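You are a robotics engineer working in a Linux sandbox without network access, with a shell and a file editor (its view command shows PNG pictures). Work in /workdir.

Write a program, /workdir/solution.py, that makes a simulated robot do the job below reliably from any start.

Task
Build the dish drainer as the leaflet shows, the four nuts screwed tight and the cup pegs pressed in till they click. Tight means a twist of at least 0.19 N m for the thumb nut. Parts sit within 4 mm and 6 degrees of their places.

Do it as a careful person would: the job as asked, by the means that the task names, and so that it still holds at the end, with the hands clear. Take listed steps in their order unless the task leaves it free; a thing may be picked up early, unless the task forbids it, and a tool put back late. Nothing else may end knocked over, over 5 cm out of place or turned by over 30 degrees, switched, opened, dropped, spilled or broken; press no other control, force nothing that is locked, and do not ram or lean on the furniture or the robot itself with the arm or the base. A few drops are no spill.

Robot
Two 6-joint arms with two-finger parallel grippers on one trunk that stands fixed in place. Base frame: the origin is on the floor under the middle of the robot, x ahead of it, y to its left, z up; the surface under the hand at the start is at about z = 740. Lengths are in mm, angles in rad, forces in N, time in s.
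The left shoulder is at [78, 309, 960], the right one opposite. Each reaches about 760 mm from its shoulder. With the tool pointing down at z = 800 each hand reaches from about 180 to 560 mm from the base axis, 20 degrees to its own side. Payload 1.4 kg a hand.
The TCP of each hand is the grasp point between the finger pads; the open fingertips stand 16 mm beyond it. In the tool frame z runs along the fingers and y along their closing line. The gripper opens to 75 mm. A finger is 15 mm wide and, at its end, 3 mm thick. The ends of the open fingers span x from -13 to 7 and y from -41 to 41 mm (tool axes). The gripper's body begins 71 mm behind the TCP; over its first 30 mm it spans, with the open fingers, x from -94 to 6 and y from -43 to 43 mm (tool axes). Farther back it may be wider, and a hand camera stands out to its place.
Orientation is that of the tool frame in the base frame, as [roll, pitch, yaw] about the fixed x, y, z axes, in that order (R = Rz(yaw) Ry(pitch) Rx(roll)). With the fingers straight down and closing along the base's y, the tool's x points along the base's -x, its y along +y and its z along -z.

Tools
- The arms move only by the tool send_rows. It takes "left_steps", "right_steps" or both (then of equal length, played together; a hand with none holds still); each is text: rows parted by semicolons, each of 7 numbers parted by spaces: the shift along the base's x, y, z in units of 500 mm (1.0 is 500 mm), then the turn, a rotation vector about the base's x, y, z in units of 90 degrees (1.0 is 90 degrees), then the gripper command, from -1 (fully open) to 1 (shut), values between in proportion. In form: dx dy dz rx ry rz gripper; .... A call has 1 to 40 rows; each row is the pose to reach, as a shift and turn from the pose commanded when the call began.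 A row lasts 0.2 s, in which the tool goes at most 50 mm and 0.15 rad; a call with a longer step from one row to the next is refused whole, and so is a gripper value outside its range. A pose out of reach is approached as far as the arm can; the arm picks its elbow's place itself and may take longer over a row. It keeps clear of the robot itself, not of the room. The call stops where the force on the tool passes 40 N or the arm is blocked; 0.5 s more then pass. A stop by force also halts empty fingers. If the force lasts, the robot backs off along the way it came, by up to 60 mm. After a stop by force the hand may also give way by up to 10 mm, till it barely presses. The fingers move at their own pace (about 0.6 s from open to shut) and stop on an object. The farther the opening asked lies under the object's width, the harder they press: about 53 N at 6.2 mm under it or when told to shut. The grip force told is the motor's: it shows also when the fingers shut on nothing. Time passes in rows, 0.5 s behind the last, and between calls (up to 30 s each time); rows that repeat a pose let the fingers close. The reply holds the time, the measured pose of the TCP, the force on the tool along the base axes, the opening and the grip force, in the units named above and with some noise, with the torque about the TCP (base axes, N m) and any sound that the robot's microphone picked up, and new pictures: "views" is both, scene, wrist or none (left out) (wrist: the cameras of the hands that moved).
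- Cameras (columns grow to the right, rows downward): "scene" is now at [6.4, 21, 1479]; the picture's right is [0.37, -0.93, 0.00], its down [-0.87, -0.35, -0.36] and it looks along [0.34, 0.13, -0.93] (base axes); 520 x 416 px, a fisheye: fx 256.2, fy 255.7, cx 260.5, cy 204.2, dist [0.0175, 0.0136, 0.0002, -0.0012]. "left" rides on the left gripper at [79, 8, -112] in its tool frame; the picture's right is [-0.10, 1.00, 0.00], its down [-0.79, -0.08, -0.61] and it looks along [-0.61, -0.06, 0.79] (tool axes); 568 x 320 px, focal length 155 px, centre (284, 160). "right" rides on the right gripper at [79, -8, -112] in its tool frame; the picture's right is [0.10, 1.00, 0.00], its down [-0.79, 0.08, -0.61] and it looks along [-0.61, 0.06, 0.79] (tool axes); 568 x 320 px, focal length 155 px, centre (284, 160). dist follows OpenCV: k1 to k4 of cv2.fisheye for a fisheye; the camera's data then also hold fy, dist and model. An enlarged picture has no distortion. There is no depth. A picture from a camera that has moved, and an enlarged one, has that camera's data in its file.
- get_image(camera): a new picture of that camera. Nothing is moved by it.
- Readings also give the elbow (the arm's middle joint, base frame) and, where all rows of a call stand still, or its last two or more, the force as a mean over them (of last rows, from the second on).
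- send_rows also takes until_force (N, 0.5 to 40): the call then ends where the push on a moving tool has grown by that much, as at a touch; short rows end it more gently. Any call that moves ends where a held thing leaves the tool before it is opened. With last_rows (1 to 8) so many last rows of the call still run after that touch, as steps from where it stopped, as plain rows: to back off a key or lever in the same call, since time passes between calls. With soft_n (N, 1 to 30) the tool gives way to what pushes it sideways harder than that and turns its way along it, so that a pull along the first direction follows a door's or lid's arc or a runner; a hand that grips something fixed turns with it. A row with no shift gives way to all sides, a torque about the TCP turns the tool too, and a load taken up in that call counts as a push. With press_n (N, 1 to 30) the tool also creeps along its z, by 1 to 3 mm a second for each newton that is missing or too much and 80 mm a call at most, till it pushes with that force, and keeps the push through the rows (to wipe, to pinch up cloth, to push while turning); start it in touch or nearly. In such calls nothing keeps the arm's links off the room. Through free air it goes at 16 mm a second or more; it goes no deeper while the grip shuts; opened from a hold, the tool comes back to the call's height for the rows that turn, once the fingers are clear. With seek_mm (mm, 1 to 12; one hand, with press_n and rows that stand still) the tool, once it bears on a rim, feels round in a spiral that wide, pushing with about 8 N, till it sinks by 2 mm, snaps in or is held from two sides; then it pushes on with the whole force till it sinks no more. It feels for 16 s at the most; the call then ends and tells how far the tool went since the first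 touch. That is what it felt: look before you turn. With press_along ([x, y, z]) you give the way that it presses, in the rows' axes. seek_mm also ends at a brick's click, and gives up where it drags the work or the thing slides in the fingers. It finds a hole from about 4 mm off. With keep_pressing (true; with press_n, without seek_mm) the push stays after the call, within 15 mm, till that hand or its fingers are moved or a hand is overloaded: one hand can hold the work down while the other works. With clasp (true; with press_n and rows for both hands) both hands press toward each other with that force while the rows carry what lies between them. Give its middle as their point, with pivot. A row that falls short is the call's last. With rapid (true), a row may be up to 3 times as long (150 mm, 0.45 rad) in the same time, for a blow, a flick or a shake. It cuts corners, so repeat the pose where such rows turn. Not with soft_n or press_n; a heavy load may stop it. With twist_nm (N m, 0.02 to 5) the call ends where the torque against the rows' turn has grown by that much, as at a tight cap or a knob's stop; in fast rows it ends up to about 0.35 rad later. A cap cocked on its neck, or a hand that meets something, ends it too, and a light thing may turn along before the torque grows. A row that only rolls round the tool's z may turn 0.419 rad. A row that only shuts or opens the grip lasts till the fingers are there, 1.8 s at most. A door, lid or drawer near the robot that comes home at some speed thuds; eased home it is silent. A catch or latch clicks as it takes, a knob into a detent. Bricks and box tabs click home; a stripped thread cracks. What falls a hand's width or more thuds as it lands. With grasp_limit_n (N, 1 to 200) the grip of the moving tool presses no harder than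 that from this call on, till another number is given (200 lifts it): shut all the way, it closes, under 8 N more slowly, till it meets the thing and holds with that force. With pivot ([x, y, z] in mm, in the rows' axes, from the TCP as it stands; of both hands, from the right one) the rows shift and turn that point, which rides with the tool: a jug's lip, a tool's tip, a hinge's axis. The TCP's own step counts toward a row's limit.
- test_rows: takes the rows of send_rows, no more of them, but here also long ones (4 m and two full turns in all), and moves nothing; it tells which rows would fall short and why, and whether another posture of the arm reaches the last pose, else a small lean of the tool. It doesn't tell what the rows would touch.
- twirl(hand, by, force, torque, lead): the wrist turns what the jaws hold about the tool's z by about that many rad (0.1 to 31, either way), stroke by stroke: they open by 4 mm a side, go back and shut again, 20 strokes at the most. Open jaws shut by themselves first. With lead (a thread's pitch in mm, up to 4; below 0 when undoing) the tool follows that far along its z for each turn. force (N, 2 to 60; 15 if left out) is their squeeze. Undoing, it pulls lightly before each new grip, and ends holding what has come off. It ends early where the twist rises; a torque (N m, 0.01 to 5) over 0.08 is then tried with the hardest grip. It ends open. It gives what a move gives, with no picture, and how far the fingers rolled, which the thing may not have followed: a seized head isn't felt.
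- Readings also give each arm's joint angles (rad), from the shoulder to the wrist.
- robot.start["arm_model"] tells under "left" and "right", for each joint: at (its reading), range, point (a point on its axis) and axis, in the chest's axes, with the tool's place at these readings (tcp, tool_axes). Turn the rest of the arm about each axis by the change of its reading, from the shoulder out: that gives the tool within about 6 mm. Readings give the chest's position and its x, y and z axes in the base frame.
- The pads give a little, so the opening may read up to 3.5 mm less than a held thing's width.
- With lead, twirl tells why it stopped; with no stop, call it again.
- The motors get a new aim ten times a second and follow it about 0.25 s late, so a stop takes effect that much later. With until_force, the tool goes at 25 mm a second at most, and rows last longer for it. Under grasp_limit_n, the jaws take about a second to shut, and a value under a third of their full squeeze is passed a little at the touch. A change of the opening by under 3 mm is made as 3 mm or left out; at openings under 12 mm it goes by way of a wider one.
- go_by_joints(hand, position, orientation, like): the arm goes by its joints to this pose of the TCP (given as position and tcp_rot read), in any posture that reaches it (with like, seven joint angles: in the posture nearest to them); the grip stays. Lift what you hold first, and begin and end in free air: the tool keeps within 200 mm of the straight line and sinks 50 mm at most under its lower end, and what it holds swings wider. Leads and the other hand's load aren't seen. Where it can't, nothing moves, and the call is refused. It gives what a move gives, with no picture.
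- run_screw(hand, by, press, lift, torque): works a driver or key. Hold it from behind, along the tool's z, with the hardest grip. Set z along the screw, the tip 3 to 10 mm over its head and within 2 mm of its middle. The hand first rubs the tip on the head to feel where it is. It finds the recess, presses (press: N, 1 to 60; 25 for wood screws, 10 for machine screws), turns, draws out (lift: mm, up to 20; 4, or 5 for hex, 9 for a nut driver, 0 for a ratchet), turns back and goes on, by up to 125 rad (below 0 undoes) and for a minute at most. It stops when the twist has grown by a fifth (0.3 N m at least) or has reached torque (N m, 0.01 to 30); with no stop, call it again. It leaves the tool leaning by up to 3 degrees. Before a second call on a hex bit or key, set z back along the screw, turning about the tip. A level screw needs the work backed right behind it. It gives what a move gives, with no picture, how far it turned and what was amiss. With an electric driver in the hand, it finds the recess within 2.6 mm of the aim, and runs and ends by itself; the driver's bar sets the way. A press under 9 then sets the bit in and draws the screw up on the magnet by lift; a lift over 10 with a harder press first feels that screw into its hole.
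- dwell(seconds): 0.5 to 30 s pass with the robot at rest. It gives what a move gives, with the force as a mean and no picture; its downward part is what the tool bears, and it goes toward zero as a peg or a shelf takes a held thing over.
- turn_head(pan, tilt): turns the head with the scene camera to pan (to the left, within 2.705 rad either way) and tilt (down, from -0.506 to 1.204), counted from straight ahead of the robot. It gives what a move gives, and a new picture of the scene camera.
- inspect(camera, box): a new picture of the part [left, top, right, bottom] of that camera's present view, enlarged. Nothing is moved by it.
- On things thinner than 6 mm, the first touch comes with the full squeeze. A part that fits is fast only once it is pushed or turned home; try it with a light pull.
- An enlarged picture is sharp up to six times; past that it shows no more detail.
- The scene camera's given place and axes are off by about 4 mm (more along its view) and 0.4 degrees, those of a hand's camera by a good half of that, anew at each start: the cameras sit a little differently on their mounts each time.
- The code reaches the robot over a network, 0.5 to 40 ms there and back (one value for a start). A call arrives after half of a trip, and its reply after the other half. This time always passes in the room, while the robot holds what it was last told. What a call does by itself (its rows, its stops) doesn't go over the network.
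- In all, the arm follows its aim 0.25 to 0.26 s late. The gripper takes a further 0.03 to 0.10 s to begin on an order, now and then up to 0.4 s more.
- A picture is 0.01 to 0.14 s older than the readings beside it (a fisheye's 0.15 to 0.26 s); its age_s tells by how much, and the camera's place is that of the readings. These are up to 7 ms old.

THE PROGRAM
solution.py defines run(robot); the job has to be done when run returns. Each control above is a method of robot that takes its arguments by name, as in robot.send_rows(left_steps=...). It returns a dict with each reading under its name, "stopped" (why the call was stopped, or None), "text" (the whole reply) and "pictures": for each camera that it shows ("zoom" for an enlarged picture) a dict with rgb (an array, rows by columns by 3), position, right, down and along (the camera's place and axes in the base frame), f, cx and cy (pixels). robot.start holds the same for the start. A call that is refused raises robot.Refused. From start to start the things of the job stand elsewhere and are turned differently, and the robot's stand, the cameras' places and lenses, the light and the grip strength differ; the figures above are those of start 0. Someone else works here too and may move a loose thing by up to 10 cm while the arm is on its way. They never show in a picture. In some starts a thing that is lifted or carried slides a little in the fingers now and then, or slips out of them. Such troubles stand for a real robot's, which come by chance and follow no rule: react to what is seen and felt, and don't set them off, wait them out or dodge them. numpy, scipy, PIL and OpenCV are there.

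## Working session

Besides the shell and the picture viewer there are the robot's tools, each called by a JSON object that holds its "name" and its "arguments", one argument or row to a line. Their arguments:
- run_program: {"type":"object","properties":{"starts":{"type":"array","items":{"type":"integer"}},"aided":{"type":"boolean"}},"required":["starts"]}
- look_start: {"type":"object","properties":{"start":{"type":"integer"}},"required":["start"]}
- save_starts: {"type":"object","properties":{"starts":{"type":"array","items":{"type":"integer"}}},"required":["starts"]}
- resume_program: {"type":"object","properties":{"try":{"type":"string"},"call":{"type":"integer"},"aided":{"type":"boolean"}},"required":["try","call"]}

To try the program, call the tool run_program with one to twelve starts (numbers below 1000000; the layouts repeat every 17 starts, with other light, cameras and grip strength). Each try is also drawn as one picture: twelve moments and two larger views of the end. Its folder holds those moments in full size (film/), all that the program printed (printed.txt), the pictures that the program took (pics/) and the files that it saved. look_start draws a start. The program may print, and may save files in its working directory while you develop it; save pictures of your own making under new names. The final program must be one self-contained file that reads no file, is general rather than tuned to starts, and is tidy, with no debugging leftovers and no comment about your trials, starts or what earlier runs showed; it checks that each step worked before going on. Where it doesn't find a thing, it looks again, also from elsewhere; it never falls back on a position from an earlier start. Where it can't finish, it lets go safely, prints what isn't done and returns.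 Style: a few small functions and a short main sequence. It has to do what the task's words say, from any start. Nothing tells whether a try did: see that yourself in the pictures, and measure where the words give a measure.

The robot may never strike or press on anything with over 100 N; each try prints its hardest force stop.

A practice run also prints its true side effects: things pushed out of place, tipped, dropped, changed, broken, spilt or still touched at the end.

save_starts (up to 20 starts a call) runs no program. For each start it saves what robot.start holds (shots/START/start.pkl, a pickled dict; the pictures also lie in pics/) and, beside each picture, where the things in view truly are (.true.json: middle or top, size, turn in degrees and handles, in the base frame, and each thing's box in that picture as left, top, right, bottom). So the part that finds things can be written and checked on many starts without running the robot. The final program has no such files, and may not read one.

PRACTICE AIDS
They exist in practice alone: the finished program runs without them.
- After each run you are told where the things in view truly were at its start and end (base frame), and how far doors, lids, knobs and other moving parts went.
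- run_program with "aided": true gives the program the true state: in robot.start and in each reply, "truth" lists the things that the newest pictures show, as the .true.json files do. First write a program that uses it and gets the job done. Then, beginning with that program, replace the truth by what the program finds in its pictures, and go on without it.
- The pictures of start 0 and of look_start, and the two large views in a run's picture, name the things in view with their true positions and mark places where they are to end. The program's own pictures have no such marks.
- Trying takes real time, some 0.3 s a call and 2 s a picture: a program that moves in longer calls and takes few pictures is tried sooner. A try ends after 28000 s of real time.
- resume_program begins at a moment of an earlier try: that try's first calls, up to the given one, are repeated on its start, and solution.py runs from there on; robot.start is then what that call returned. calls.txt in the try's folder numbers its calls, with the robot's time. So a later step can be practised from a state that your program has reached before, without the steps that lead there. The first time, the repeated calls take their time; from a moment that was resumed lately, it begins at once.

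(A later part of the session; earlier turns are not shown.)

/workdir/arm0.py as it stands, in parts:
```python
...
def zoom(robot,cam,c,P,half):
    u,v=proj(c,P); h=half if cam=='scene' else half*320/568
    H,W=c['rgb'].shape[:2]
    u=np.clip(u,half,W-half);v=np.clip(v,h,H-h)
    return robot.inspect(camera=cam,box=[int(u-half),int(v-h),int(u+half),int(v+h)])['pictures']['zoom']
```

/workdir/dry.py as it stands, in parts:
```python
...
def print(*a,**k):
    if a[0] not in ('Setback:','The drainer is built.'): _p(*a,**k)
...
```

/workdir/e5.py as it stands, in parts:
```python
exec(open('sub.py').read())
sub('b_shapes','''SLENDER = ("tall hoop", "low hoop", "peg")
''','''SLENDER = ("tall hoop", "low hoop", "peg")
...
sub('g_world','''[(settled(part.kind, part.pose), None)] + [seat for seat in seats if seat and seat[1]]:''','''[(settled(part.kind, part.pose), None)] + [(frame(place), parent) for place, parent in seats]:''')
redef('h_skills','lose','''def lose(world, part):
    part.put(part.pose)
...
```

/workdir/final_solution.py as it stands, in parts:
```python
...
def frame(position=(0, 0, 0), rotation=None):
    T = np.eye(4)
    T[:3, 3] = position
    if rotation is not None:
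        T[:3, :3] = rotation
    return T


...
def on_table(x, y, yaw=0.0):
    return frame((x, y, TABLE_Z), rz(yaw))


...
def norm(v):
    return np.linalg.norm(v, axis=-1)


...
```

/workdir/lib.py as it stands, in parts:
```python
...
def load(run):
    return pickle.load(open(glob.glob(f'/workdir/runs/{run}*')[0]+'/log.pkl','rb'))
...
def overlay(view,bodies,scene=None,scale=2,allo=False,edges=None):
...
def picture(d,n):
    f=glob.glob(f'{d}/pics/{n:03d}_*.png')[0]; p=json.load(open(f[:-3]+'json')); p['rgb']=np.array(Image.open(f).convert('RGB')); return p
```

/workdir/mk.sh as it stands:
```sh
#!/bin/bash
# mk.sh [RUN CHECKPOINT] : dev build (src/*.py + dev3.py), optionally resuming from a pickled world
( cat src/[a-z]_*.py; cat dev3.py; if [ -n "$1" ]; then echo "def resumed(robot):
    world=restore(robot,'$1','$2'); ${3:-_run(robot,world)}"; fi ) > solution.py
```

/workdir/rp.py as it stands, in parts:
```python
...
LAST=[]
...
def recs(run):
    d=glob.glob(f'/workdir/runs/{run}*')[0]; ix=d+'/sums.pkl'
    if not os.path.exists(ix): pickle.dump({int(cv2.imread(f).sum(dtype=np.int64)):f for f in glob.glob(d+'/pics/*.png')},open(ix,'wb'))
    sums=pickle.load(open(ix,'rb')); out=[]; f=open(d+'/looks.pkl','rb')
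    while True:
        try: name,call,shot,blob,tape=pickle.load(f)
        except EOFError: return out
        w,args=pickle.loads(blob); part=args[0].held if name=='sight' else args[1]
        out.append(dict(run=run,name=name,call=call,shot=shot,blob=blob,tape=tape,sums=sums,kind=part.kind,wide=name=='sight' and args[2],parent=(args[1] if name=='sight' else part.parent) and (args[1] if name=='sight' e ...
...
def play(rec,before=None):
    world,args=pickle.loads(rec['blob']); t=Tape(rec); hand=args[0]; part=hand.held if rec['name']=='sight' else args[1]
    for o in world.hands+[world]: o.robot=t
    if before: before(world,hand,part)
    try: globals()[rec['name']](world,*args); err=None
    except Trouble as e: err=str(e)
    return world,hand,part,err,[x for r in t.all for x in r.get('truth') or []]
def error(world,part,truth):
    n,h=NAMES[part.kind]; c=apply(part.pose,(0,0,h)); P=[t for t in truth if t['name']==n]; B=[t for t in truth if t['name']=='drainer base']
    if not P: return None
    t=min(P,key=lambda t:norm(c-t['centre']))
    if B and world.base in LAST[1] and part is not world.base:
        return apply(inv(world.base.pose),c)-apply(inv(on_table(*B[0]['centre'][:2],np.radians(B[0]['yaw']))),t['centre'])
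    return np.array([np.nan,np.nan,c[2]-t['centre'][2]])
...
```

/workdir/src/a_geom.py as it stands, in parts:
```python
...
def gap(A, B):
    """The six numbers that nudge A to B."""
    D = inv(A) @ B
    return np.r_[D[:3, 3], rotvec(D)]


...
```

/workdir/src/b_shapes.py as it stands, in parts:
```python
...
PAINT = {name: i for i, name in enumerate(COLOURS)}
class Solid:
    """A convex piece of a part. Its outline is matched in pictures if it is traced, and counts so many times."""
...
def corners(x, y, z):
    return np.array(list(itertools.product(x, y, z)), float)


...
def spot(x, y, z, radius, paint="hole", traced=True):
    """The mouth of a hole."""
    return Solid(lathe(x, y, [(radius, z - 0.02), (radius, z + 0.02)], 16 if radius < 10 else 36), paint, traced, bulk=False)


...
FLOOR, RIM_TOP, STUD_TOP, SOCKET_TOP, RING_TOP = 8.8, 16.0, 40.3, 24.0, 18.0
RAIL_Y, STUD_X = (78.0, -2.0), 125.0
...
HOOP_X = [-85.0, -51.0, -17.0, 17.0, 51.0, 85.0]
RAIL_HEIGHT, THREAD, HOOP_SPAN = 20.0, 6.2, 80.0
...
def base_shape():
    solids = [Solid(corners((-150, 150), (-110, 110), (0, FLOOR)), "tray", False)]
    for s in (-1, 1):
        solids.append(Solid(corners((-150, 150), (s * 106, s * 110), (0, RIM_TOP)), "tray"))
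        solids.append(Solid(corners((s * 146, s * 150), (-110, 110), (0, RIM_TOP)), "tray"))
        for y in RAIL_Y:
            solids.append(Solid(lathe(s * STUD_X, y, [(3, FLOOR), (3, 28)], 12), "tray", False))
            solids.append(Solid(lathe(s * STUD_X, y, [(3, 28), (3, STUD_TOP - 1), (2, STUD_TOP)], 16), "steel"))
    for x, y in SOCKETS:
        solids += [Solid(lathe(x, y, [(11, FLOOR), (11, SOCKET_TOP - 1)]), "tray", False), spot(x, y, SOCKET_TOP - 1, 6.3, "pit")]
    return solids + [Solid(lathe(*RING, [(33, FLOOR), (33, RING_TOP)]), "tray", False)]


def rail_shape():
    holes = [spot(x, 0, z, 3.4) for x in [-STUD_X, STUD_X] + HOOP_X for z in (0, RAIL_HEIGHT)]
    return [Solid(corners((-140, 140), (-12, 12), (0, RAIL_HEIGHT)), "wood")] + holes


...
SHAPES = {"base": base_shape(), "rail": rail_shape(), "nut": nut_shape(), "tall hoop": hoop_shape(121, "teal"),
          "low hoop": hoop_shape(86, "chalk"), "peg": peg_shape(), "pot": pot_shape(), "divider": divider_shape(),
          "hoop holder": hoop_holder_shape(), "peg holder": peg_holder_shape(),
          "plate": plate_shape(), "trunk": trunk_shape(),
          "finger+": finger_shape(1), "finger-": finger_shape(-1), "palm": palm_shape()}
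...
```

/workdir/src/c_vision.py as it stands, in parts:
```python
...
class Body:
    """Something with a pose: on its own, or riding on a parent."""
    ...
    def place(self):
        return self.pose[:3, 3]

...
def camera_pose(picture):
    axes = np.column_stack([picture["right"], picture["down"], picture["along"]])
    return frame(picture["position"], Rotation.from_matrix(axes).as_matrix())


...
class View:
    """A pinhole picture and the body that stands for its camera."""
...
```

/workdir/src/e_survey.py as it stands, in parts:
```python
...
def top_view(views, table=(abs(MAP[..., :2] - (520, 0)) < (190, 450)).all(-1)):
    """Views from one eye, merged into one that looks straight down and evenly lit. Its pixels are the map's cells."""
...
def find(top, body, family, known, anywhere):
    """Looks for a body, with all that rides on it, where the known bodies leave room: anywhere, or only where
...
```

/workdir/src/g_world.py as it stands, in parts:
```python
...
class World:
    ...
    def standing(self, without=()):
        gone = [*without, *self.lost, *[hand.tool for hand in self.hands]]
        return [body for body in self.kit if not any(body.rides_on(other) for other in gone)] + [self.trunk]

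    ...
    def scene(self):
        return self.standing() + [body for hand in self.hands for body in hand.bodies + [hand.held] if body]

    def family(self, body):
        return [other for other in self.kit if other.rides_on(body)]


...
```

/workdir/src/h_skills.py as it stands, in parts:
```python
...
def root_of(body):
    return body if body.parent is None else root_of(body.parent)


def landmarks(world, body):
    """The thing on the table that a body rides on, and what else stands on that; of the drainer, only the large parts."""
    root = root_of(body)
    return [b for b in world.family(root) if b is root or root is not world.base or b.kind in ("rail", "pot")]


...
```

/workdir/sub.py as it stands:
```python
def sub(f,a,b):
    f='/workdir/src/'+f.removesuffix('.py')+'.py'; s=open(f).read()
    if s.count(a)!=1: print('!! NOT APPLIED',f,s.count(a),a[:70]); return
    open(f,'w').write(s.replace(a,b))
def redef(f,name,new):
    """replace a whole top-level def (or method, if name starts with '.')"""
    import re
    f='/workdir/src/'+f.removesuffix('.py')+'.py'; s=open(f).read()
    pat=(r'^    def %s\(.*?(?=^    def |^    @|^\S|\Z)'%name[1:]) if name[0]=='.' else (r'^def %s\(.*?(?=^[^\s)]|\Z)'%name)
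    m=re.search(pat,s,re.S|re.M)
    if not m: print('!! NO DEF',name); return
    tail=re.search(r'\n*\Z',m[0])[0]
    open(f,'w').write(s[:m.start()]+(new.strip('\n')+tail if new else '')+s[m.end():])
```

```bash
cd /workdir; f=runs/067_start212/debug.txt; n=$(grep -n "pot does not go" $f | head -1 | cut -d: -f1); m=$(head -$n $f | grep -n "^plan" | tail -1 | cut -d: -f1); sed -n "$m,${n}p" $f | grep -E "plan|seated|TRUE|lifted|lower|bear|\[s|slide" | awk '/TRUE/{t=$0; next} /\[s/{s=$1; next} /lower/{print s, t; sub(/.*lower/,"  lower",$0)} {print}' | cut -c1-120 | head -50
```

```text
plan pot 0.0 right [ 300.  -189.6  740. ] [100.  -66.    8.8]
  lifted pot 54.6 [ 0.  -0.7 -2.1] 1.0
  slide [0. 0. 6.] 0.55 0.55
  slide [-0.  0.  6.] 0.55 0.52
[s158   TRUE pot held [-2.8 -4.3  0.8] tilt 1  rel [ 6.5 -0.8  0.8]
  lower 11.5 6 7.7;
  slide [ 0. -0. -1.] 0.55 0.53
  seated 0 0 [ 0.1 -0.1 12.8 -2.6 -2.1  0.8]
  slide [0. 0. 0.] 0.68 0.68
[s162   TRUE pot held [-2.7 -1.9 -1.8] tilt 1  rel [ 4.8 -1.  -1.8]
  lower 8.4 6 8.6;
  slide [-0.  0.  3.] 0.73 0.47
  seated 0 0 [ 0.3 -2.   9.7 -8.9 -9.6  0.8]
  slide [-0.   0.1  3. ] 0.76 0.55
[s166   TRUE pot held [-2.6 -1.8 -1.9] tilt 1  rel [ 5.  -1.1 -1.9]
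  lower 8.8 6 8.6;
  slide [-0.1  0.1  3. ] 0.68 0.53
  seated 0 0 [  0.1  -2.    9.5 -10.5 -13.5   2.7]
  slide [-0.1  0.1  3. ] 0.75 0.56
[s170   TRUE pot held [-2.1 -1.  -2.1] tilt 1  rel [ 4.3 -0.7 -2.1]
  lower 8.8 6 6.5;
  slide [-0.1  0.   3. ] 0.74 0.47
  seated 0 2.5 [ 1.3 -1.1  9.8 -6.   4.9  5.8]
  slide [-0.1  0.   3. ] 0.71 0.56
[s174   TRUE pot held [-2.8 -1.3 -2.1] tilt 1  rel [ 4.8 -1.4 -2.1]
  lower -2.5 1 7.7;
  slide [-0.1  0.   3. ] 0.70 0.47
  seated 0 -2.5 [-6.9  0.3 -1.8  0.6 21.7  1.8]
  slide [-0.2  0.   3. ] 0.75 0.47
[s178   TRUE pot held [-2.  -1.4 -2.1] tilt 1  rel [ 5.1 -0.4 -2.1]
  lower 9.2 6 5.3;
  slide [-0.1  0.   3. ] 0.78 0.56
  seated 0 5 [ 4.1 -0.2 10.4 -4.9  0.1  3.2]
  slide [-0.1  0.   3. ] 0.67 0.54
[s182   TRUE pot held [-2.5 -2.1 -2.6] tilt 1  rel [ 5.7 -1.2 -2.6]
  lower -2.6 1 8.0;
  slide [-0.1  0.   3. ] 0.70 0.53
  seated 0 -5 [-7.8 -0.8 -1.8 -1.8 15.1  1.4]
  slide [0. 0. 0.] 0.73 0.73
[s184   TRUE pot held [-1.8 -4.2 -5.1] tilt 1 
  lower -6.0 1 12.1;
```

```bash
cd /workdir; cat > t.py <<'E'
exec(open('lib.py').read()); exec(open('rp.py').read())
ims=[]
for run,n in (('067_start209',63),('067_start212',162),('067_start218',int(sys.argv[1]))):
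    R={r['shot']:r for r in recs(run)}
    w,h,p,err,T=play(R[n]); views,bodies,world=LAST
    ims.append(np.hstack([overlay(views[0],bodies,world.scene(),2)[:460,100:1000],overlay(views[1],bodies,world.scene(),1)[np.arange(460)%320]]))
    print(error(w,p,T),gap(np.eye(4),h.play)*K)
cv2.imwrite('v/a.png',np.vstack(ims)[...,::-1])
E
grep -n -B6 "seated 0 0 \[ 0.9  1.  31.1" runs/067_start218/debug.txt | cut -c1-150; python t.py $(grep -B6 "seated 0 0 \[ 0.9  1.  31.1" runs/067_start218/debug.txt | grep -oP "\[s\K\d+" | tail -1)
```

```text
144-  miss [-0.4  0.5 -0.5  1.1  1.4  4.3]
145-  lower 32.7 0 -0.7;  lower 31.9 1 -1.4;  lower 32.2 2 -0.5;  lower 31.6 3 -0.9;  lower 31.4 4 1.1;  lower 31.5 5 -0.9;  lower 31.1 6 0.5;
146-  slide [0. 0. 0.] 0.85 0.85
147-  look {'rail': 0.86, 'base': 0.93} wrist:[ 0.2  0.2 -0.2 -0.9 -0.  -0.9] pinch:[ 0.   0.  -0.1  0.2  5.8 -0.1] base:[ 0.3 -0.2 -0.   0.   0.  -1.
148-   [s25 c318]
149-  TRUE rail held [-8.1  2.  -1.1] tilt 1  rel [-1.1  0.9 -1.1]
150:  seated 0 0 [ 0.9  1.  31.1  8.   2.4 -1.5]
[4.67 0.63 0.59] [ 1.58 -1.72 -0.51 -8.14  0.86 -2.81]
[ 4.76 -0.97 -1.77] [ 4.34 -0.13  0.5   1.13 10.91  3.6 ]
[-1.13  0.93 -1.1 ] [ 1.29  0.24 -1.1   6.78  5.7  -9.61]
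```

View /workdir/v/a.png

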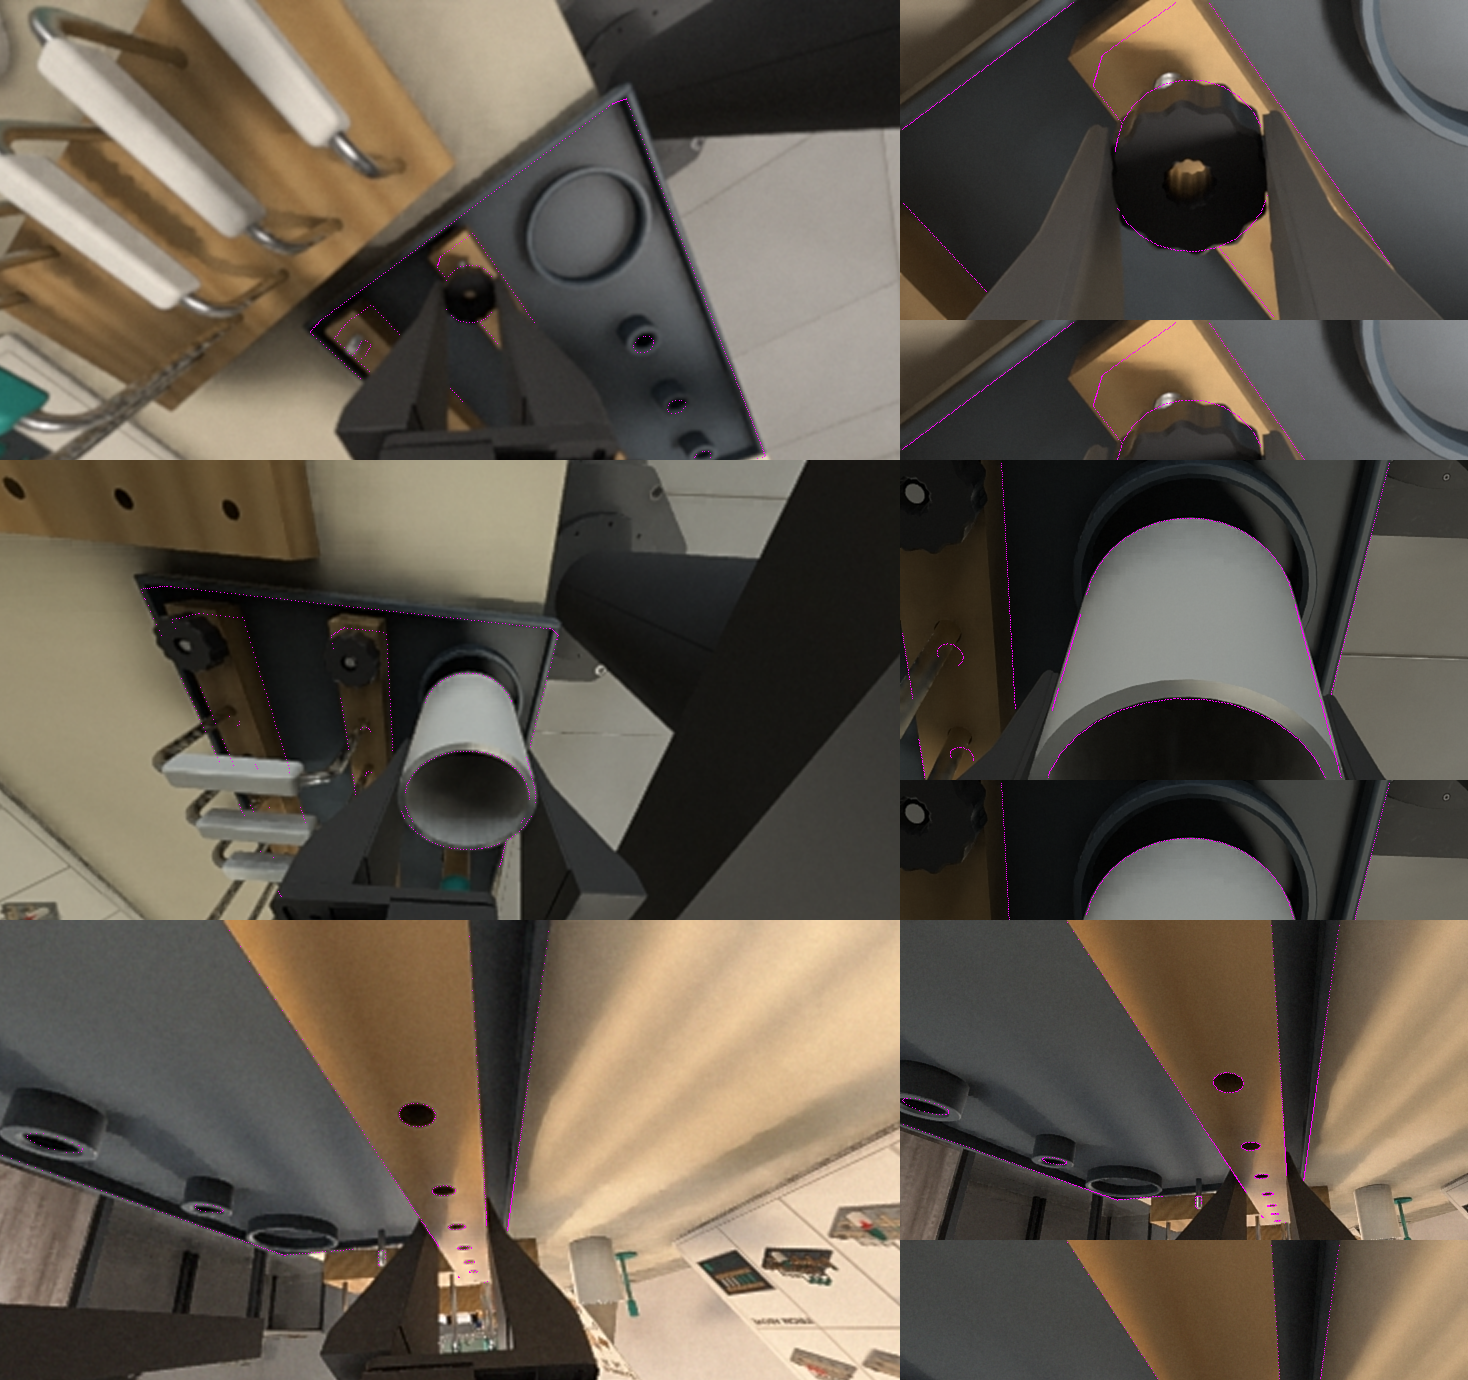

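```bash
cd /workdir; cat > bb.py <<'E'
exec(open('lib.py').read()); exec(open('rp.py').read())
exec(open('variants.py').read())
tag=sys.argv[1]; modes=sys.argv[2].split(','); out={}
for run in sys.argv[3:]:
    for r in recs(run):
        if r['name']=='sight' and r['wide'] and r['parent']=='base':
            for m in modes:
                variant(m)
                w,h,p,err,T=play(r); e=error(w,p,T) if not err else None
                out[m,run[-3:],r['shot'],r['kind']]=e
pickle.dump(out,open(f'v/bb_{tag}.pkl','wb'))
E
cat > variants.py <<'E'
_landmarks=landmarks
def variant(m):
    global landmarks
    hole,stud,sock,nuts={'0':(1,1,1,0),'1':(4,4,3,0),'2':(1,1,1,1),'3':(4,4,3,1),'4':(1,4,3,1)}[m]
    for s in SHAPES['rail'][1:]: s.traced=hole
    for s in SHAPES['base']:
        if s.paint==PAINT['steel']: s.traced=stud
        if s.paint==PAINT['pit']: s.traced=sock
    def landmarks(world, body):
        root = root_of(body)
        return [b for b in world.family(root) if b is root or root is not world.base or b.kind in ("rail", "pot")+("nut",)*nuts]
E
cat > bbs.py <<'E'
import pickle,sys,numpy as np,glob
np.set_printoptions(precision=1,suppress=True)
D={}
for f in glob.glob('v/bb_*.pkl'): D.update(pickle.load(open(f,'rb')))
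modes=sorted({k[0] for k in D}); keys=sorted({k[1:] for k in D})
keys=[k for k in keys if all((m,*k) in D for m in modes)]
E={m:np.array([np.linalg.norm(D[(m,*k)][:2]) if D[(m,*k)] is not None else np.nan for k in keys]) for m in modes}
for kind in sorted({k[2] for k in keys}):
    I=np.array([k[2]==kind for k in keys])
    print(kind.ljust(10),I.sum(),*[f"| {m}: {np.nanmedian(E[m][I]):.2f} >2.5:{(E[m][I]>2.5).sum()} >4:{(E[m][I]>4).sum()} nan {np.isnan(E[m][I]).sum()}" for m in modes])
if len(sys.argv)>1:
  for i,k in enumerate(keys):
    v=[E[m][i] for m in modes]
    if np.nanmax(v)-np.nanmin(v)>2: print(k,np.array(v))
E
rm -f v/bb_*.pkl; time (OMP_NUM_THREADS=1 timeout 570 python bb.py a 0,1,2,3 067_start{209,204,213} 2>&1 | tail -3 & OMP_NUM_THREADS=1 timeout 570 python bb.py b 0,1,2,3 067_start{212,207,218} 2>&1 | tail -3; wait); python bbs.py 1
```

```text
divider    6 | 0: 1.18 >2.5:1 >4:0 nan 0 | 1: 1.12 >2.5:1 >4:0 nan 0 | 2: 1.16 >2.5:1 >4:0 nan 0 | 3: 1.12 >2.5:1 >4:0 nan 0
low hoop   36 | 0: 0.77 >2.5:3 >4:0 nan 0 | 1: 0.79 >2.5:3 >4:0 nan 0 | 2: 0.77 >2.5:3 >4:0 nan 0 | 3: 0.78 >2.5:3 >4:0 nan 0
nut        138 | 0: 1.90 >2.5:54 >4:36 nan 0 | 1: 1.67 >2.5:36 >4:23 nan 0 | 2: 1.84 >2.5:50 >4:36 nan 0 | 3: 1.68 >2.5:36 >4:23 nan 0
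peg        48 | 0: 65.02 >2.5:36 >4:36 nan 0 | 1: 64.90 >2.5:36 >4:36 nan 0 | 2: 64.81 >2.5:36 >4:36 nan 0 | 3: 64.78 >2.5:36 >4:36 nan 0
pot        34 | 0: 5.10 >2.5:25 >4:24 nan 0 | 1: 4.82 >2.5:20 >4:20 nan 0 | 2: 1.25 >2.5:7 >4:7 nan 0 | 3: 1.02 >2.5:0 >4:0 nan 0
rail       36 | 0: 1.48 >2.5:1 >4:0 nan 0 | 1: 0.98 >2.5:0 >4:0 nan 0 | 2: 1.48 >2.5:1 >4:0 nan 0 | 3: 0.98 >2.5:0 >4:0 nan 0
tall hoop  46 | 0: 1.16 >2.5:11 >4:10 nan 0 | 1: 1.03 >2.5:11 >4:10 nan 0 | 2: 1.04 >2.5:11 >4:10 nan 0 | 3: 1.00 >2.5:11 >4:10 nan 0
('209', 57, 'nut') [6.5 2.6 6.5 2.6]
('209', 60, 'nut') [6.2 0.8 6.2 0.8]
('209', 61, 'nut') [4.2 0.7 4.2 0.7]
('209', 64, 'nut') [5.5 1.5 5.5 1.5]
('209', 76, 'nut') [5.1 1.5 5.1 1.5]
('209', 97, 'nut') [6.4 2.2 6.4 2.2]
('209', 98, 'nut') [5.6 2.5 5.6 2.5]
('209', 101, 'nut') [5.7 2.1 5.7 2.1]
('209', 102, 'nut') [6.2 2.8 6.2 2.8]
('209', 106, 'nut') [5.8 2.2 5.8 2.2]
('212', 18, 'rail') [4.  1.5 4.  1.5]
('212', 156, 'pot') [6.5 6.5 1.5 1.3]
('212', 159, 'pot') [6.2 6.2 0.8 0.7]
('212', 160, 'pot') [4.3 1.9 1.6 1.7]
('212', 163, 'pot') [5.5 5.5 1.1 1.2]
('212', 164, 'pot') [5.5 5.5 0.8 0.9]
('212', 167, 'pot') [4.9 4.9 1.6 1.6]
('212', 168, 'pot') [5.3 5.3 5.3 1.1]
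('212', 171, 'pot') [4.8 4.8 1.  1.1]
('212', 172, 'pot') [5.2 5.2 0.6 0.5]
('212', 175, 'pot') [6.3 6.4 1.1 1.1]
('212', 176, 'pot') [5.9 5.9 5.9 0.8]
('212', 179, 'pot') [5.3 5.4 1.4 1.3]
('212', 180, 'pot') [5.1 5.1 1.1 1.1]
('212', 183, 'pot') [6.6 6.6 6.6 1.2]
('212', 189, 'pot') [5.6 0.7 0.7 0.7]
('212', 192, 'pot') [6.4 6.4 0.9 0.9]
('212', 193, 'pot') [5.5 5.4 5.5 1.5]
('212', 196, 'pot') [6.2 6.2 0.9 1. ]
('212', 197, 'pot') [6.9 6.9 1.  1. ]
('212', 200, 'pot') [5.5 1.5 1.6 1.5]
('212', 201, 'pot') [4.4 4.5 4.4 1.2]
('212', 204, 'pot') [4.4 0.9 4.3 0.8]
('212', 205, 'pot') [4.4 4.4 4.3 0.6]
('212', 208, 'pot') [5.1 5.1 1.6 1.5]
('218', 93, 'nut') [3.1 1.1 3.1 1.1]
('218', 97, 'nut') [3.1 1.  3.1 1. ]
('218', 224, 'pot') [2.6 0.5 2.4 0.7]
real	6m14.581s
user	11m8.752s
sys	0m14.171s
```

```bash
cd /workdir; cat > t.py <<'E'
import pickle,glob,numpy as np
np.set_printoptions(precision=1,suppress=True)
D={}
for f in glob.glob('v/bb_*.pkl'): D.update(pickle.load(open(f,'rb')))
print([(k[1],k[2],tuple(v.round(1).tolist())) for k,v in sorted(D.items()) if k[0]=='3' and k[3]=='nut' and np.linalg.norm(v[:2])>3])
E
python t.py; cat > t.py <<'E'
exec(open('lib.py').read()); exec(open('rp.py').read()); exec(open('variants.py').read()); variant('3')
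ims=[]
R={r['shot']:r for r in recs('067_start209')}
for n in map(int,sys.argv[1:]):
    w,h,p,err,T=play(R[n]); views,bodies,world=LAST
    ims.append(np.hstack([overlay(views[0],bodies,world.scene(),2)[100:480,200:900],overlay(views[1],bodies,world.scene(),1)[np.arange(380).clip(0,319)]]))
    print(error(w,p,T),gap(np.eye(4),h.play)*K)
cv2.imwrite('v/a.png',np.vstack(ims)[...,::-1])
E
python t.py 65 69 110
```

```text
[('204', 58, (-5.1, -0.6, -4.5)), ('204', 61, (-5.8, -0.5, -4.3)), ('207', 52, (1.6, -2.6, 1.3)), ('209', 29, (-3.3, 0.2, 4.8)), ('209', 32, (-3.0, 1.3, 2.8)), ('209', 43, (-3.3, -0.3, 1.4)), ('209', 46, (-3.1, 0.0, 1.5)), ('209', 65, (5.6, 0.5, 1.1)), ('209', 68, (5.5, 0.9, 0.5)), ('209', 69, (5.7, 0.9, 1.4)), ('209', 72, (5.2, 0.4, 0.7)), ('209', 73, (5.5, 0.8, 0.5)), ('209', 77, (5.7, 1.4, 0.9)), ('209', 80, (6.2, -1.0, 2.3)), ('209', 81, (6.5, -1.1, 2.6)), ('209', 84, (5.6, -1.5, 1.9)), ('209', 85, (5.2, -1.3, 3.1)), ('209', 88, (7.8, -1.9, 2.3)), ('209', 107, (5.4, -1.7, 1.1)), ('209', 110, (6.2, -1.1, 0.4)), ('209', 111, (5.7, -1.0, 1.3)), ('209', 114, (6.0, -1.0, 1.9)), ('209', 115, (5.6, -1.4, 3.2)), ('209', 118, (7.8, -1.0, 2.4)), ('209', 119, (7.5, -0.7, 2.6)), ('209', 122, (6.7, -0.7, 2.2)), ('209', 123, (6.5, -0.4, 2.6)), ('209', 126, (7.6, -0.8, 2.3)), ('218', 81, (-2.4, -2.8, 0.6)), ('218', 84, (-2.3, -2.6, 0.3))]
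[5.63 0.49 1.12] [  2.11  -1.6   -1.05 -11.37   2.1   -2.29]
[5.74 0.94 1.38] [  1.77  -1.42  -0.77 -13.54  -0.63  -2.82]
[ 6.15 -1.06  0.37] [  1.78  -0.08  -1.98 -12.25   2.57  -2.65]
```

View /workdir/v/a.png

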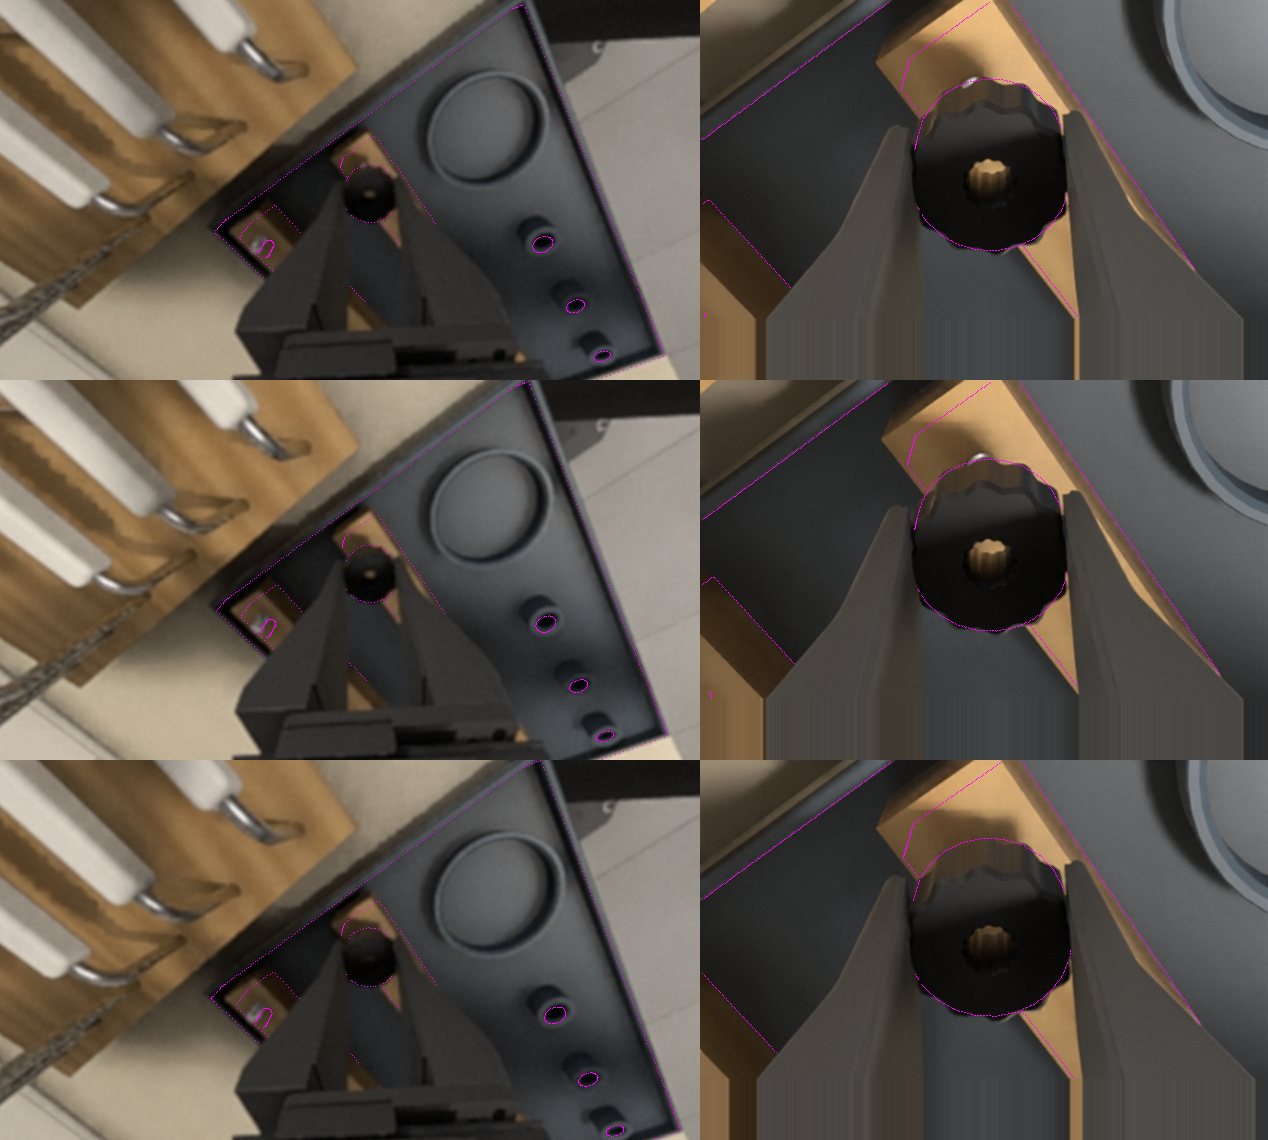

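```bash
cd /workdir; cat > variants.py <<'E'
_landmarks=landmarks; _rail=list(SHAPES['rail'])
def variant(m):
    global landmarks
    hole,stud,sock,nuts,ends={'0':(1,1,1,0,0),'3':(4,4,3,1,0),'5':(4,4,3,1,4),'6':(3,3,2,1,3)}[m]
    for s in _rail[1:]: s.traced=hole
    SHAPES['rail'][:]=_rail+[Solid(corners((s*136,s*140),(-12,12),(0,RAIL_HEIGHT)),'wood',ends,False) for s in (-1,1) if ends]
    for s in SHAPES['base']:
        if s.paint==PAINT['steel']: s.traced=stud
        if s.paint==PAINT['pit']: s.traced=sock
    def landmarks(world, body):
        root = root_of(body)
        return [b for b in world.family(root) if b is root or root is not world.base or b.kind in ("rail", "pot")+("nut",)*nuts]
E
time (OMP_NUM_THREADS=1 timeout 570 python bb.py c 5,6 067_start{209,204,213} 2>&1 | tail -3 & OMP_NUM_THREADS=1 timeout 570 python bb.py d 5,6 067_start{212,207,218} 2>&1 | tail -3; wait); python bbs.py | sed -e 's/nan 0//g'
```

```text
divider    6 | 0: 1.18 >2.5:1 >4:0  | 1: 1.12 >2.5:1 >4:0  | 2: 1.16 >2.5:1 >4:0  | 3: 1.12 >2.5:1 >4:0  | 5: 1.10 >2.5:1 >4:0  | 6: 1.10 >2.5:1 >4:0 
low hoop   36 | 0: 0.77 >2.5:3 >4:0  | 1: 0.79 >2.5:3 >4:0  | 2: 0.77 >2.5:3 >4:0  | 3: 0.78 >2.5:3 >4:0  | 5: 0.77 >2.5:3 >4:0  | 6: 0.76 >2.5:3 >4:0 
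nut        138 | 0: 1.90 >2.5:54 >4:36  | 1: 1.67 >2.5:36 >4:23  | 2: 1.84 >2.5:50 >4:36  | 3: 1.68 >2.5:36 >4:23  | 5: 1.44 >2.5:12 >4:2  | 6: 1.51 >2.5:13 >4:2 
peg        48 | 0: 65.02 >2.5:36 >4:36  | 1: 64.90 >2.5:36 >4:36  | 2: 64.81 >2.5:36 >4:36  | 3: 64.78 >2.5:36 >4:36  | 5: 64.72 >2.5:36 >4:36  | 6: 64.73 >2.5:36 >4:36 
pot        34 | 0: 5.10 >2.5:25 >4:24  | 1: 4.82 >2.5:20 >4:20  | 2: 1.25 >2.5:7 >4:7  | 3: 1.02 >2.5:0 >4:0  | 5: 1.09 >2.5:1 >4:0  | 6: 1.08 >2.5:0 >4:0 
rail       36 | 0: 1.48 >2.5:1 >4:0  | 1: 0.98 >2.5:0 >4:0  | 2: 1.48 >2.5:1 >4:0  | 3: 0.98 >2.5:0 >4:0  | 5: 0.95 >2.5:0 >4:0  | 6: 1.03 >2.5:0 >4:0 
tall hoop  46 | 0: 1.16 >2.5:11 >4:10  | 1: 1.03 >2.5:11 >4:10  | 2: 1.04 >2.5:11 >4:10  | 3: 1.00 >2.5:11 >4:10  | 5: 0.94 >2.5:11 >4:10  | 6: 0.95 >2.5:11 >4:10 
real	3m40.159s
user	6m31.940s
sys	0m9.969s
```

```bash
cd /workdir; python - <<'E'
exec(open('sub.py').read())
sub('b_shapes','(2, STUD_TOP)], 16), "steel"))','(2, STUD_TOP)], 16), "steel", 4))')
sub('b_shapes','spot(x, y, SOCKET_TOP - 1, 6.3, "pit")]','spot(x, y, SOCKET_TOP - 1, 6.3, "pit", 3)]')
sub('b_shapes','''    holes = [spot(x, 0, z, 3.4) for x in [-STUD_X, STUD_X] + HOOP_X for z in (0, RAIL_HEIGHT)]
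    return [Solid(corners((-140, 140), (-12, 12), (0, RAIL_HEIGHT)), "wood")] + holes''','''    holes = [spot(x, 0, z, 3.4, traced=4) for x in [-STUD_X, STUD_X] + HOOP_X for z in (0, RAIL_HEIGHT)]
    ends = [Solid(corners((s * 136, s * 140), (-12, 12), (0, RAIL_HEIGHT)), "wood", 4, False) for s in (-1, 1)]
    return [Solid(corners((-140, 140), (-12, 12), (0, RAIL_HEIGHT)), "wood")] + holes + ends''')
sub('h_skills','''of the drainer, only the large parts."""''','''of the drainer, not the slender parts."""''')
sub('h_skills','b.kind in ("rail", "pot")]','b.kind in ("rail", "nut", "pot")]')
E
cat > t.py <<'E'
import sys
src=open('lib.py').read().replace('/workdir/src/','/workdir/'+sys.argv[1]+'/'); exec(src); exec(open('rp.py').read())
_l=look; SH={}
def look(*a):
    s=_l(*a); SH.update(s); return s
out={}
for run in ['067_start%d'%s for s in (204,205,207,209,210,212,213,214,217,218,220)]:
    n=0
    for r in recs(run):
        if r['name']=='look_at' and (r['kind'] in('rail','base') or (r['parent']=='base' and r['shot']%4==0)):
            SH.clear(); w,h,p,err,T=play(r); e=error(w,p,T)
            out[run[-3:],r['shot'],r['kind'],r['parent']]=(SH.get(p,np.nan),SH.get(w.base,np.nan),err,p.place)
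pickle.dump(out,open(f'v/la_{sys.argv[1]}.pkl','wb'))
E
time (OMP_NUM_THREADS=1 timeout 570 python t.py bak_067 2>&1 | tail -3 & OMP_NUM_THREADS=1 timeout 570 python t.py src 2>&1 | tail -3; wait); cat > t2.py <<'E'
import pickle,numpy as np
np.set_printoptions(precision=2,suppress=True)
A,B=[pickle.load(open(f'v/la_{s}.pkl','rb')) for s in ('bak_067','src')]
for kind,par in sorted({k[2:] for k in A},key=str):
    ks=[k for k in A if k[2:]==(kind,par)]
    print(kind,par,len(ks),*[f"| part {np.nanpercentile([D[k][0] for k in ks],[0,10,50])} base {np.nanpercentile([D[k][1] for k in ks],[0,10,50]) if par or kind=='base' else ''} errs {sum(bool(D[k][2]) for k in ks)}" for D in (A,B)])
for k in A:
    if A[k][2]!=B[k][2] or np.linalg.norm(A[k][3]-B[k][3])>2.5 or (k[2:]==('rail',None) and A[k][2]): print(k,'%.2f %.2f'%(A[k][0],B[k][0]),bool(A[k][2]),bool(B[k][2]),B[k][3]-A[k][3])
E
python t2.py
```

```text
                                       ~~~~~^^^^^^^
  File "<string>", line 34, in error
KeyError: 'rim'
                                       ~~~~~^^^^^^^
  File "<string>", line 34, in error
KeyError: 'rim'
real	0m17.125s
user	0m29.060s
sys	0m1.128s
Traceback (most recent call last):
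  File "/workdir/t2.py", line 3, in <module>
    A,B=[pickle.load(open(f'v/la_{s}.pkl','rb')) for s in ('bak_067','src')]
                     ~~~~^^^^^^^^^^^^^^^^^^^^^^
FileNotFoundError: [Errno 2] No such file or directory: 'v/la_bak_067.pkl'
```

```bash
cd /workdir; sed -i 's/; e=error(w,p,T)$//' t.py; time (OMP_NUM_THREADS=1 timeout 570 python t.py bak_067 2>&1 | tail -3 & OMP_NUM_THREADS=1 timeout 570 python t.py src 2>&1 | tail -3; wait); python t2.py 2>&1 | grep -v Warn
```

```text
  return _nanquantile_unchecked(
base None 13 | part [0.32 0.47 0.93] base [0.32 0.47 0.93] errs 0 | part [0.31 0.47 0.93] base [0.31 0.47 0.93] errs 0
divider base 2 | part [0.74 0.77 0.87] base [0.37 0.4  0.53] errs 0 | part [0.75 0.78 0.88] base [0.35 0.38 0.52] errs 0
low hoop base 8 | part [0.74 0.79 0.83] base [0.56 0.66 0.87] errs 0 | part [0.75 0.78 0.83] base [0.57 0.69 0.89] errs 0
nut base 49 | part [0.59 0.72 0.82] base [0.08 0.31 0.87] errs 0 | part [0.58 0.72 0.83] base [0.09 0.33 0.88] errs 0
peg base 7 | part [0.97 0.97 0.98] base [0.73 0.83 0.96] errs 0 | part [0.97 0.97 0.97] base [0.81 0.87 0.95] errs 0
pot base 2 | part [0.72 0.73 0.73] base [0.8 0.8 0.8] errs 0 | part [0.72 0.72 0.73] base [0.6  0.62 0.69] errs 0
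rail base 22 | part [0.89 0.94 0.98] base [0.81 0.84 0.92] errs 0 | part [0.89 0.94 0.99] base [0.78 0.83 0.92] errs 0
rail None 56 | part [0.79 0.84 0.92] base  errs 8 | part [0.87 0.9  0.94] base  errs 3
rim base 4 | part [nan nan nan] base [0.28 0.49 0.99] errs 0 | part [nan nan nan] base [0.29 0.5  0.98] errs 0
tall hoop base 23 | part [0.64 0.76 0.86] base [0.68 0.88 0.93] errs 0 | part [0.67 0.76 0.86] base [0.66 0.88 0.93] errs 0
('205', 12, 'rail', None) 0.88 0.93 True False [ 0.19 -0.14  0.  ]
('207', 9, 'rail', None) 0.87 0.91 True False [-0.48  0.02  0.  ]
('207', 26, 'rail', None) 0.86 0.92 True False [-0.03  0.02  0.  ]
('209', 11, 'rail', None) 0.85 0.90 True False [ 0.08  0.02 -0.  ]
('212', 14, 'rail', None) 0.88 0.93 True False [0.39 0.82 0.  ]
('212', 23, 'rail', None) 0.81 0.90 True True [-0.25  0.02 -0.  ]
('217', 5, 'rail', None) 0.85 0.92 True False [0.27 0.81 0.  ]
('218', 17, 'rail', None) 0.94 0.90 False True [-0.14  0.85  0.  ]
('220', 19, 'rail', None) 0.81 0.88 True True [ 0.43 -0.01 -0.  ]
real	1m16.668s
user	2m12.598s
sys	0m3.907s
```

```bash
cd /workdir; cat > t.py <<'E'
import sys
src=open('lib.py').read().replace('/workdir/src/','/workdir/'+sys.argv[1]+'/'); exec(src); exec(open('rp.py').read())
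_l=look; SH={}
def look(*a):
    s=_l(*a); SH.update(s); return s
res=collections.defaultdict(list); Q=[]
for run in ['067_start%d'%s for s in (204,205,207,209,210,212,213,214,217,218,220)]:
    R=[r for r in recs(run) if r['name']=='look_at' and r['kind']=='rail' and r['parent'] is None]
    for r in R[:1]+R[-2:-1]:
        for d in (-68,68,-36,36,-90):
            def before(w,h,p): p.local=p.local@frame((d,0,0))
            SH.clear(); w,h,p,err,T=play(r,before); res[d].append(SH[p])
    w=pickle.load(open(f'runs/{run}/rail2.pkl','rb'))[0]
    Z=sorted(glob.glob(f'runs/{run}/pics/*zoom.png'),key=lambda f:int(os.path.basename(f).split('_')[0]))[:8]
    pics=[picture(f'runs/{run}',int(os.path.basename(f).split('_')[0])) for f in Z]
    top=top_view([View(p,Body('camera',camera_pose(p),w.head)) for p in pics]); w.lost=set(w.kit[:11]); row=[]
    for b in w.kit[:5]:
        q=find(top,b,w.family(b),w.standing(),True); w.lost.remove(b)
        if b.kind in('base','rail'): row.append('%.2f %s'%(q,b.place[:2].round(1)))
    row.append('none %.2f'%find(top,Body('rail',on_table(0,0)),[],w.standing(),True) if 0 else '')
    extra=Body('rail',on_table(0,0)); row.append('false %.2f'%find(top,extra,[extra],w.standing(),True))
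    print(run[-3:],*row,flush=True)
for d,v in res.items(): print(d,np.sort(v)[[0,len(v)//2,-3,-2,-1]])
E
time (OMP_NUM_THREADS=1 timeout 570 python t.py bak_067 > v/h1.txt 2>&1 & OMP_NUM_THREADS=1 timeout 570 python t.py src > v/h2.txt 2>&1; wait); cat v/h1.txt v/h2.txt
```

```text
204 0.82 [474.5 -49.1] 0.88 [255.3 240.2] 0.66 [544.6 180.4]  false 0.18
205 0.85 [506.9 -83.7] 0.67 [454.3 111.5] 0.58 [445.3 158.9]  false 0.18
207 0.74 [546.6 -23.4] 0.66 [451.9 273.3] 0.62 [494.9 196.3]  false 0.18
209 0.73 [527.5  59. ] 0.81 [662.2 313.9] 0.66 [490.5 255.8]  false 0.17
210 0.80 [506.5   8.6] 0.66 [481.8 211.8] 0.65 [470.1 265.6]  false 0.18
212 0.72 [490.3  99.8] 0.62 [453.6 304.7] 0.55 [445.6 359.1]  false 0.18
213 0.72 [364.9  49.5] 0.68 [362.5 249.7] 0.65 [362.8 308.2]  false 0.19
214 0.77 [534.  -15.6] 0.70 [533.6 174.6] 0.68 [477.9 237.2]  false 0.18
217 0.79 [440.4  44.5] 0.79 [375.6 247.7] 0.58 [337.4 314.1]  false 0.21
218 0.72 [572.4 -50.3] 0.92 [539.6 215.1] 0.86 [500.5 157.3]  false 0.19
220 0.78 [449.8 -42.1] 0.65 [385.1 158.6] 0.62 [461.4 218. ]  false 0.19
-68 [0.55 0.81 0.84 0.89 0.89]
68 [0.53 0.88 0.93 0.94 0.94]
-36 [0.61 0.89 0.94 0.94 0.94]
36 [0.6  0.9  0.95 0.96 0.97]
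-90 [0.55 0.74 0.85 0.87 0.89]
204 0.86 [473.9 -48.6] 0.92 [255.  240.3] 0.83 [544.5 180.3]  false 0.13
205 0.83 [506.8 -83.5] 0.76 [454.3 111.7] 0.68 [445.4 158.8]  false 0.13
207 0.81 [546.5 -22.7] 0.81 [451.9 273.3] 0.76 [494.9 196.4]  false 0.13
209 0.81 [527.3  59.5] 0.81 [490.4 255.9] 0.76 [662.3 313.8]  false 0.13
210 0.83 [506.5   8.8] 0.82 [481.8 211.9] 0.75 [470.1 265.5]  false 0.13
212 0.76 [490.3  99.9] 0.77 [453.5 304.7] 0.68 [445.6 359.1]  false 0.13
213 0.78 [364.8  49.6] 0.79 [362.4 249.7] 0.76 [362.7 308.2]  false 0.15
214 0.82 [534.3 -16.7] 0.84 [533.6 174.6] 0.82 [477.8 237.2]  false 0.14
217 0.85 [439.9  44.1] 0.84 [375.6 247.6] 0.67 [337.3 314.1]  false 0.17
218 0.77 [572.3 -51.4] 0.92 [539.6 215.1] 0.90 [500.5 157.4]  false 0.14
220 0.79 [449.7 -41.8] 0.77 [461.5 217.9] 0.77 [385.1 158.7]  false 0.14
-68 [0.43 0.66 0.77 0.78 0.79]
68 [0.44 0.81 0.84 0.84 0.87]
-36 [0.56 0.85 0.93 0.93 0.94]
36 [0.43 0.87 0.92 0.95 0.95]
-90 [0.43 0.61 0.73 0.78 0.79]
real	2m2.592s
user	3m48.312s
sys	0m1.614s
```

```bash
cd /workdir; ./mk.sh; python -m pyflakes solution.py 2>&1 | head; (timeout 300 python dry.py 5 2>&1 | tail -3 | cut -c1-200); diff <(cat bak_067/*.py) <(cat src/*.py) | grep -c '^[<>]'
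```

```text
python3.13: No module named pyflakes
5 42s 983s ~nut1.0 |S(-150,-40)0.0 l0.1 l1.0 | l0.0 (0,156) l0.0 (0,156) l0.3 (0,120) l0.7 (0,108) | r1.0 r1.2 Xinf R1.5 hoopS(-62,-0)0.0 r0.5 hoopS(38,0)0.0 | r2.7 r0.0 r0.0 | l0.0 l0.0 l0.1 | r0.0 |
81
```

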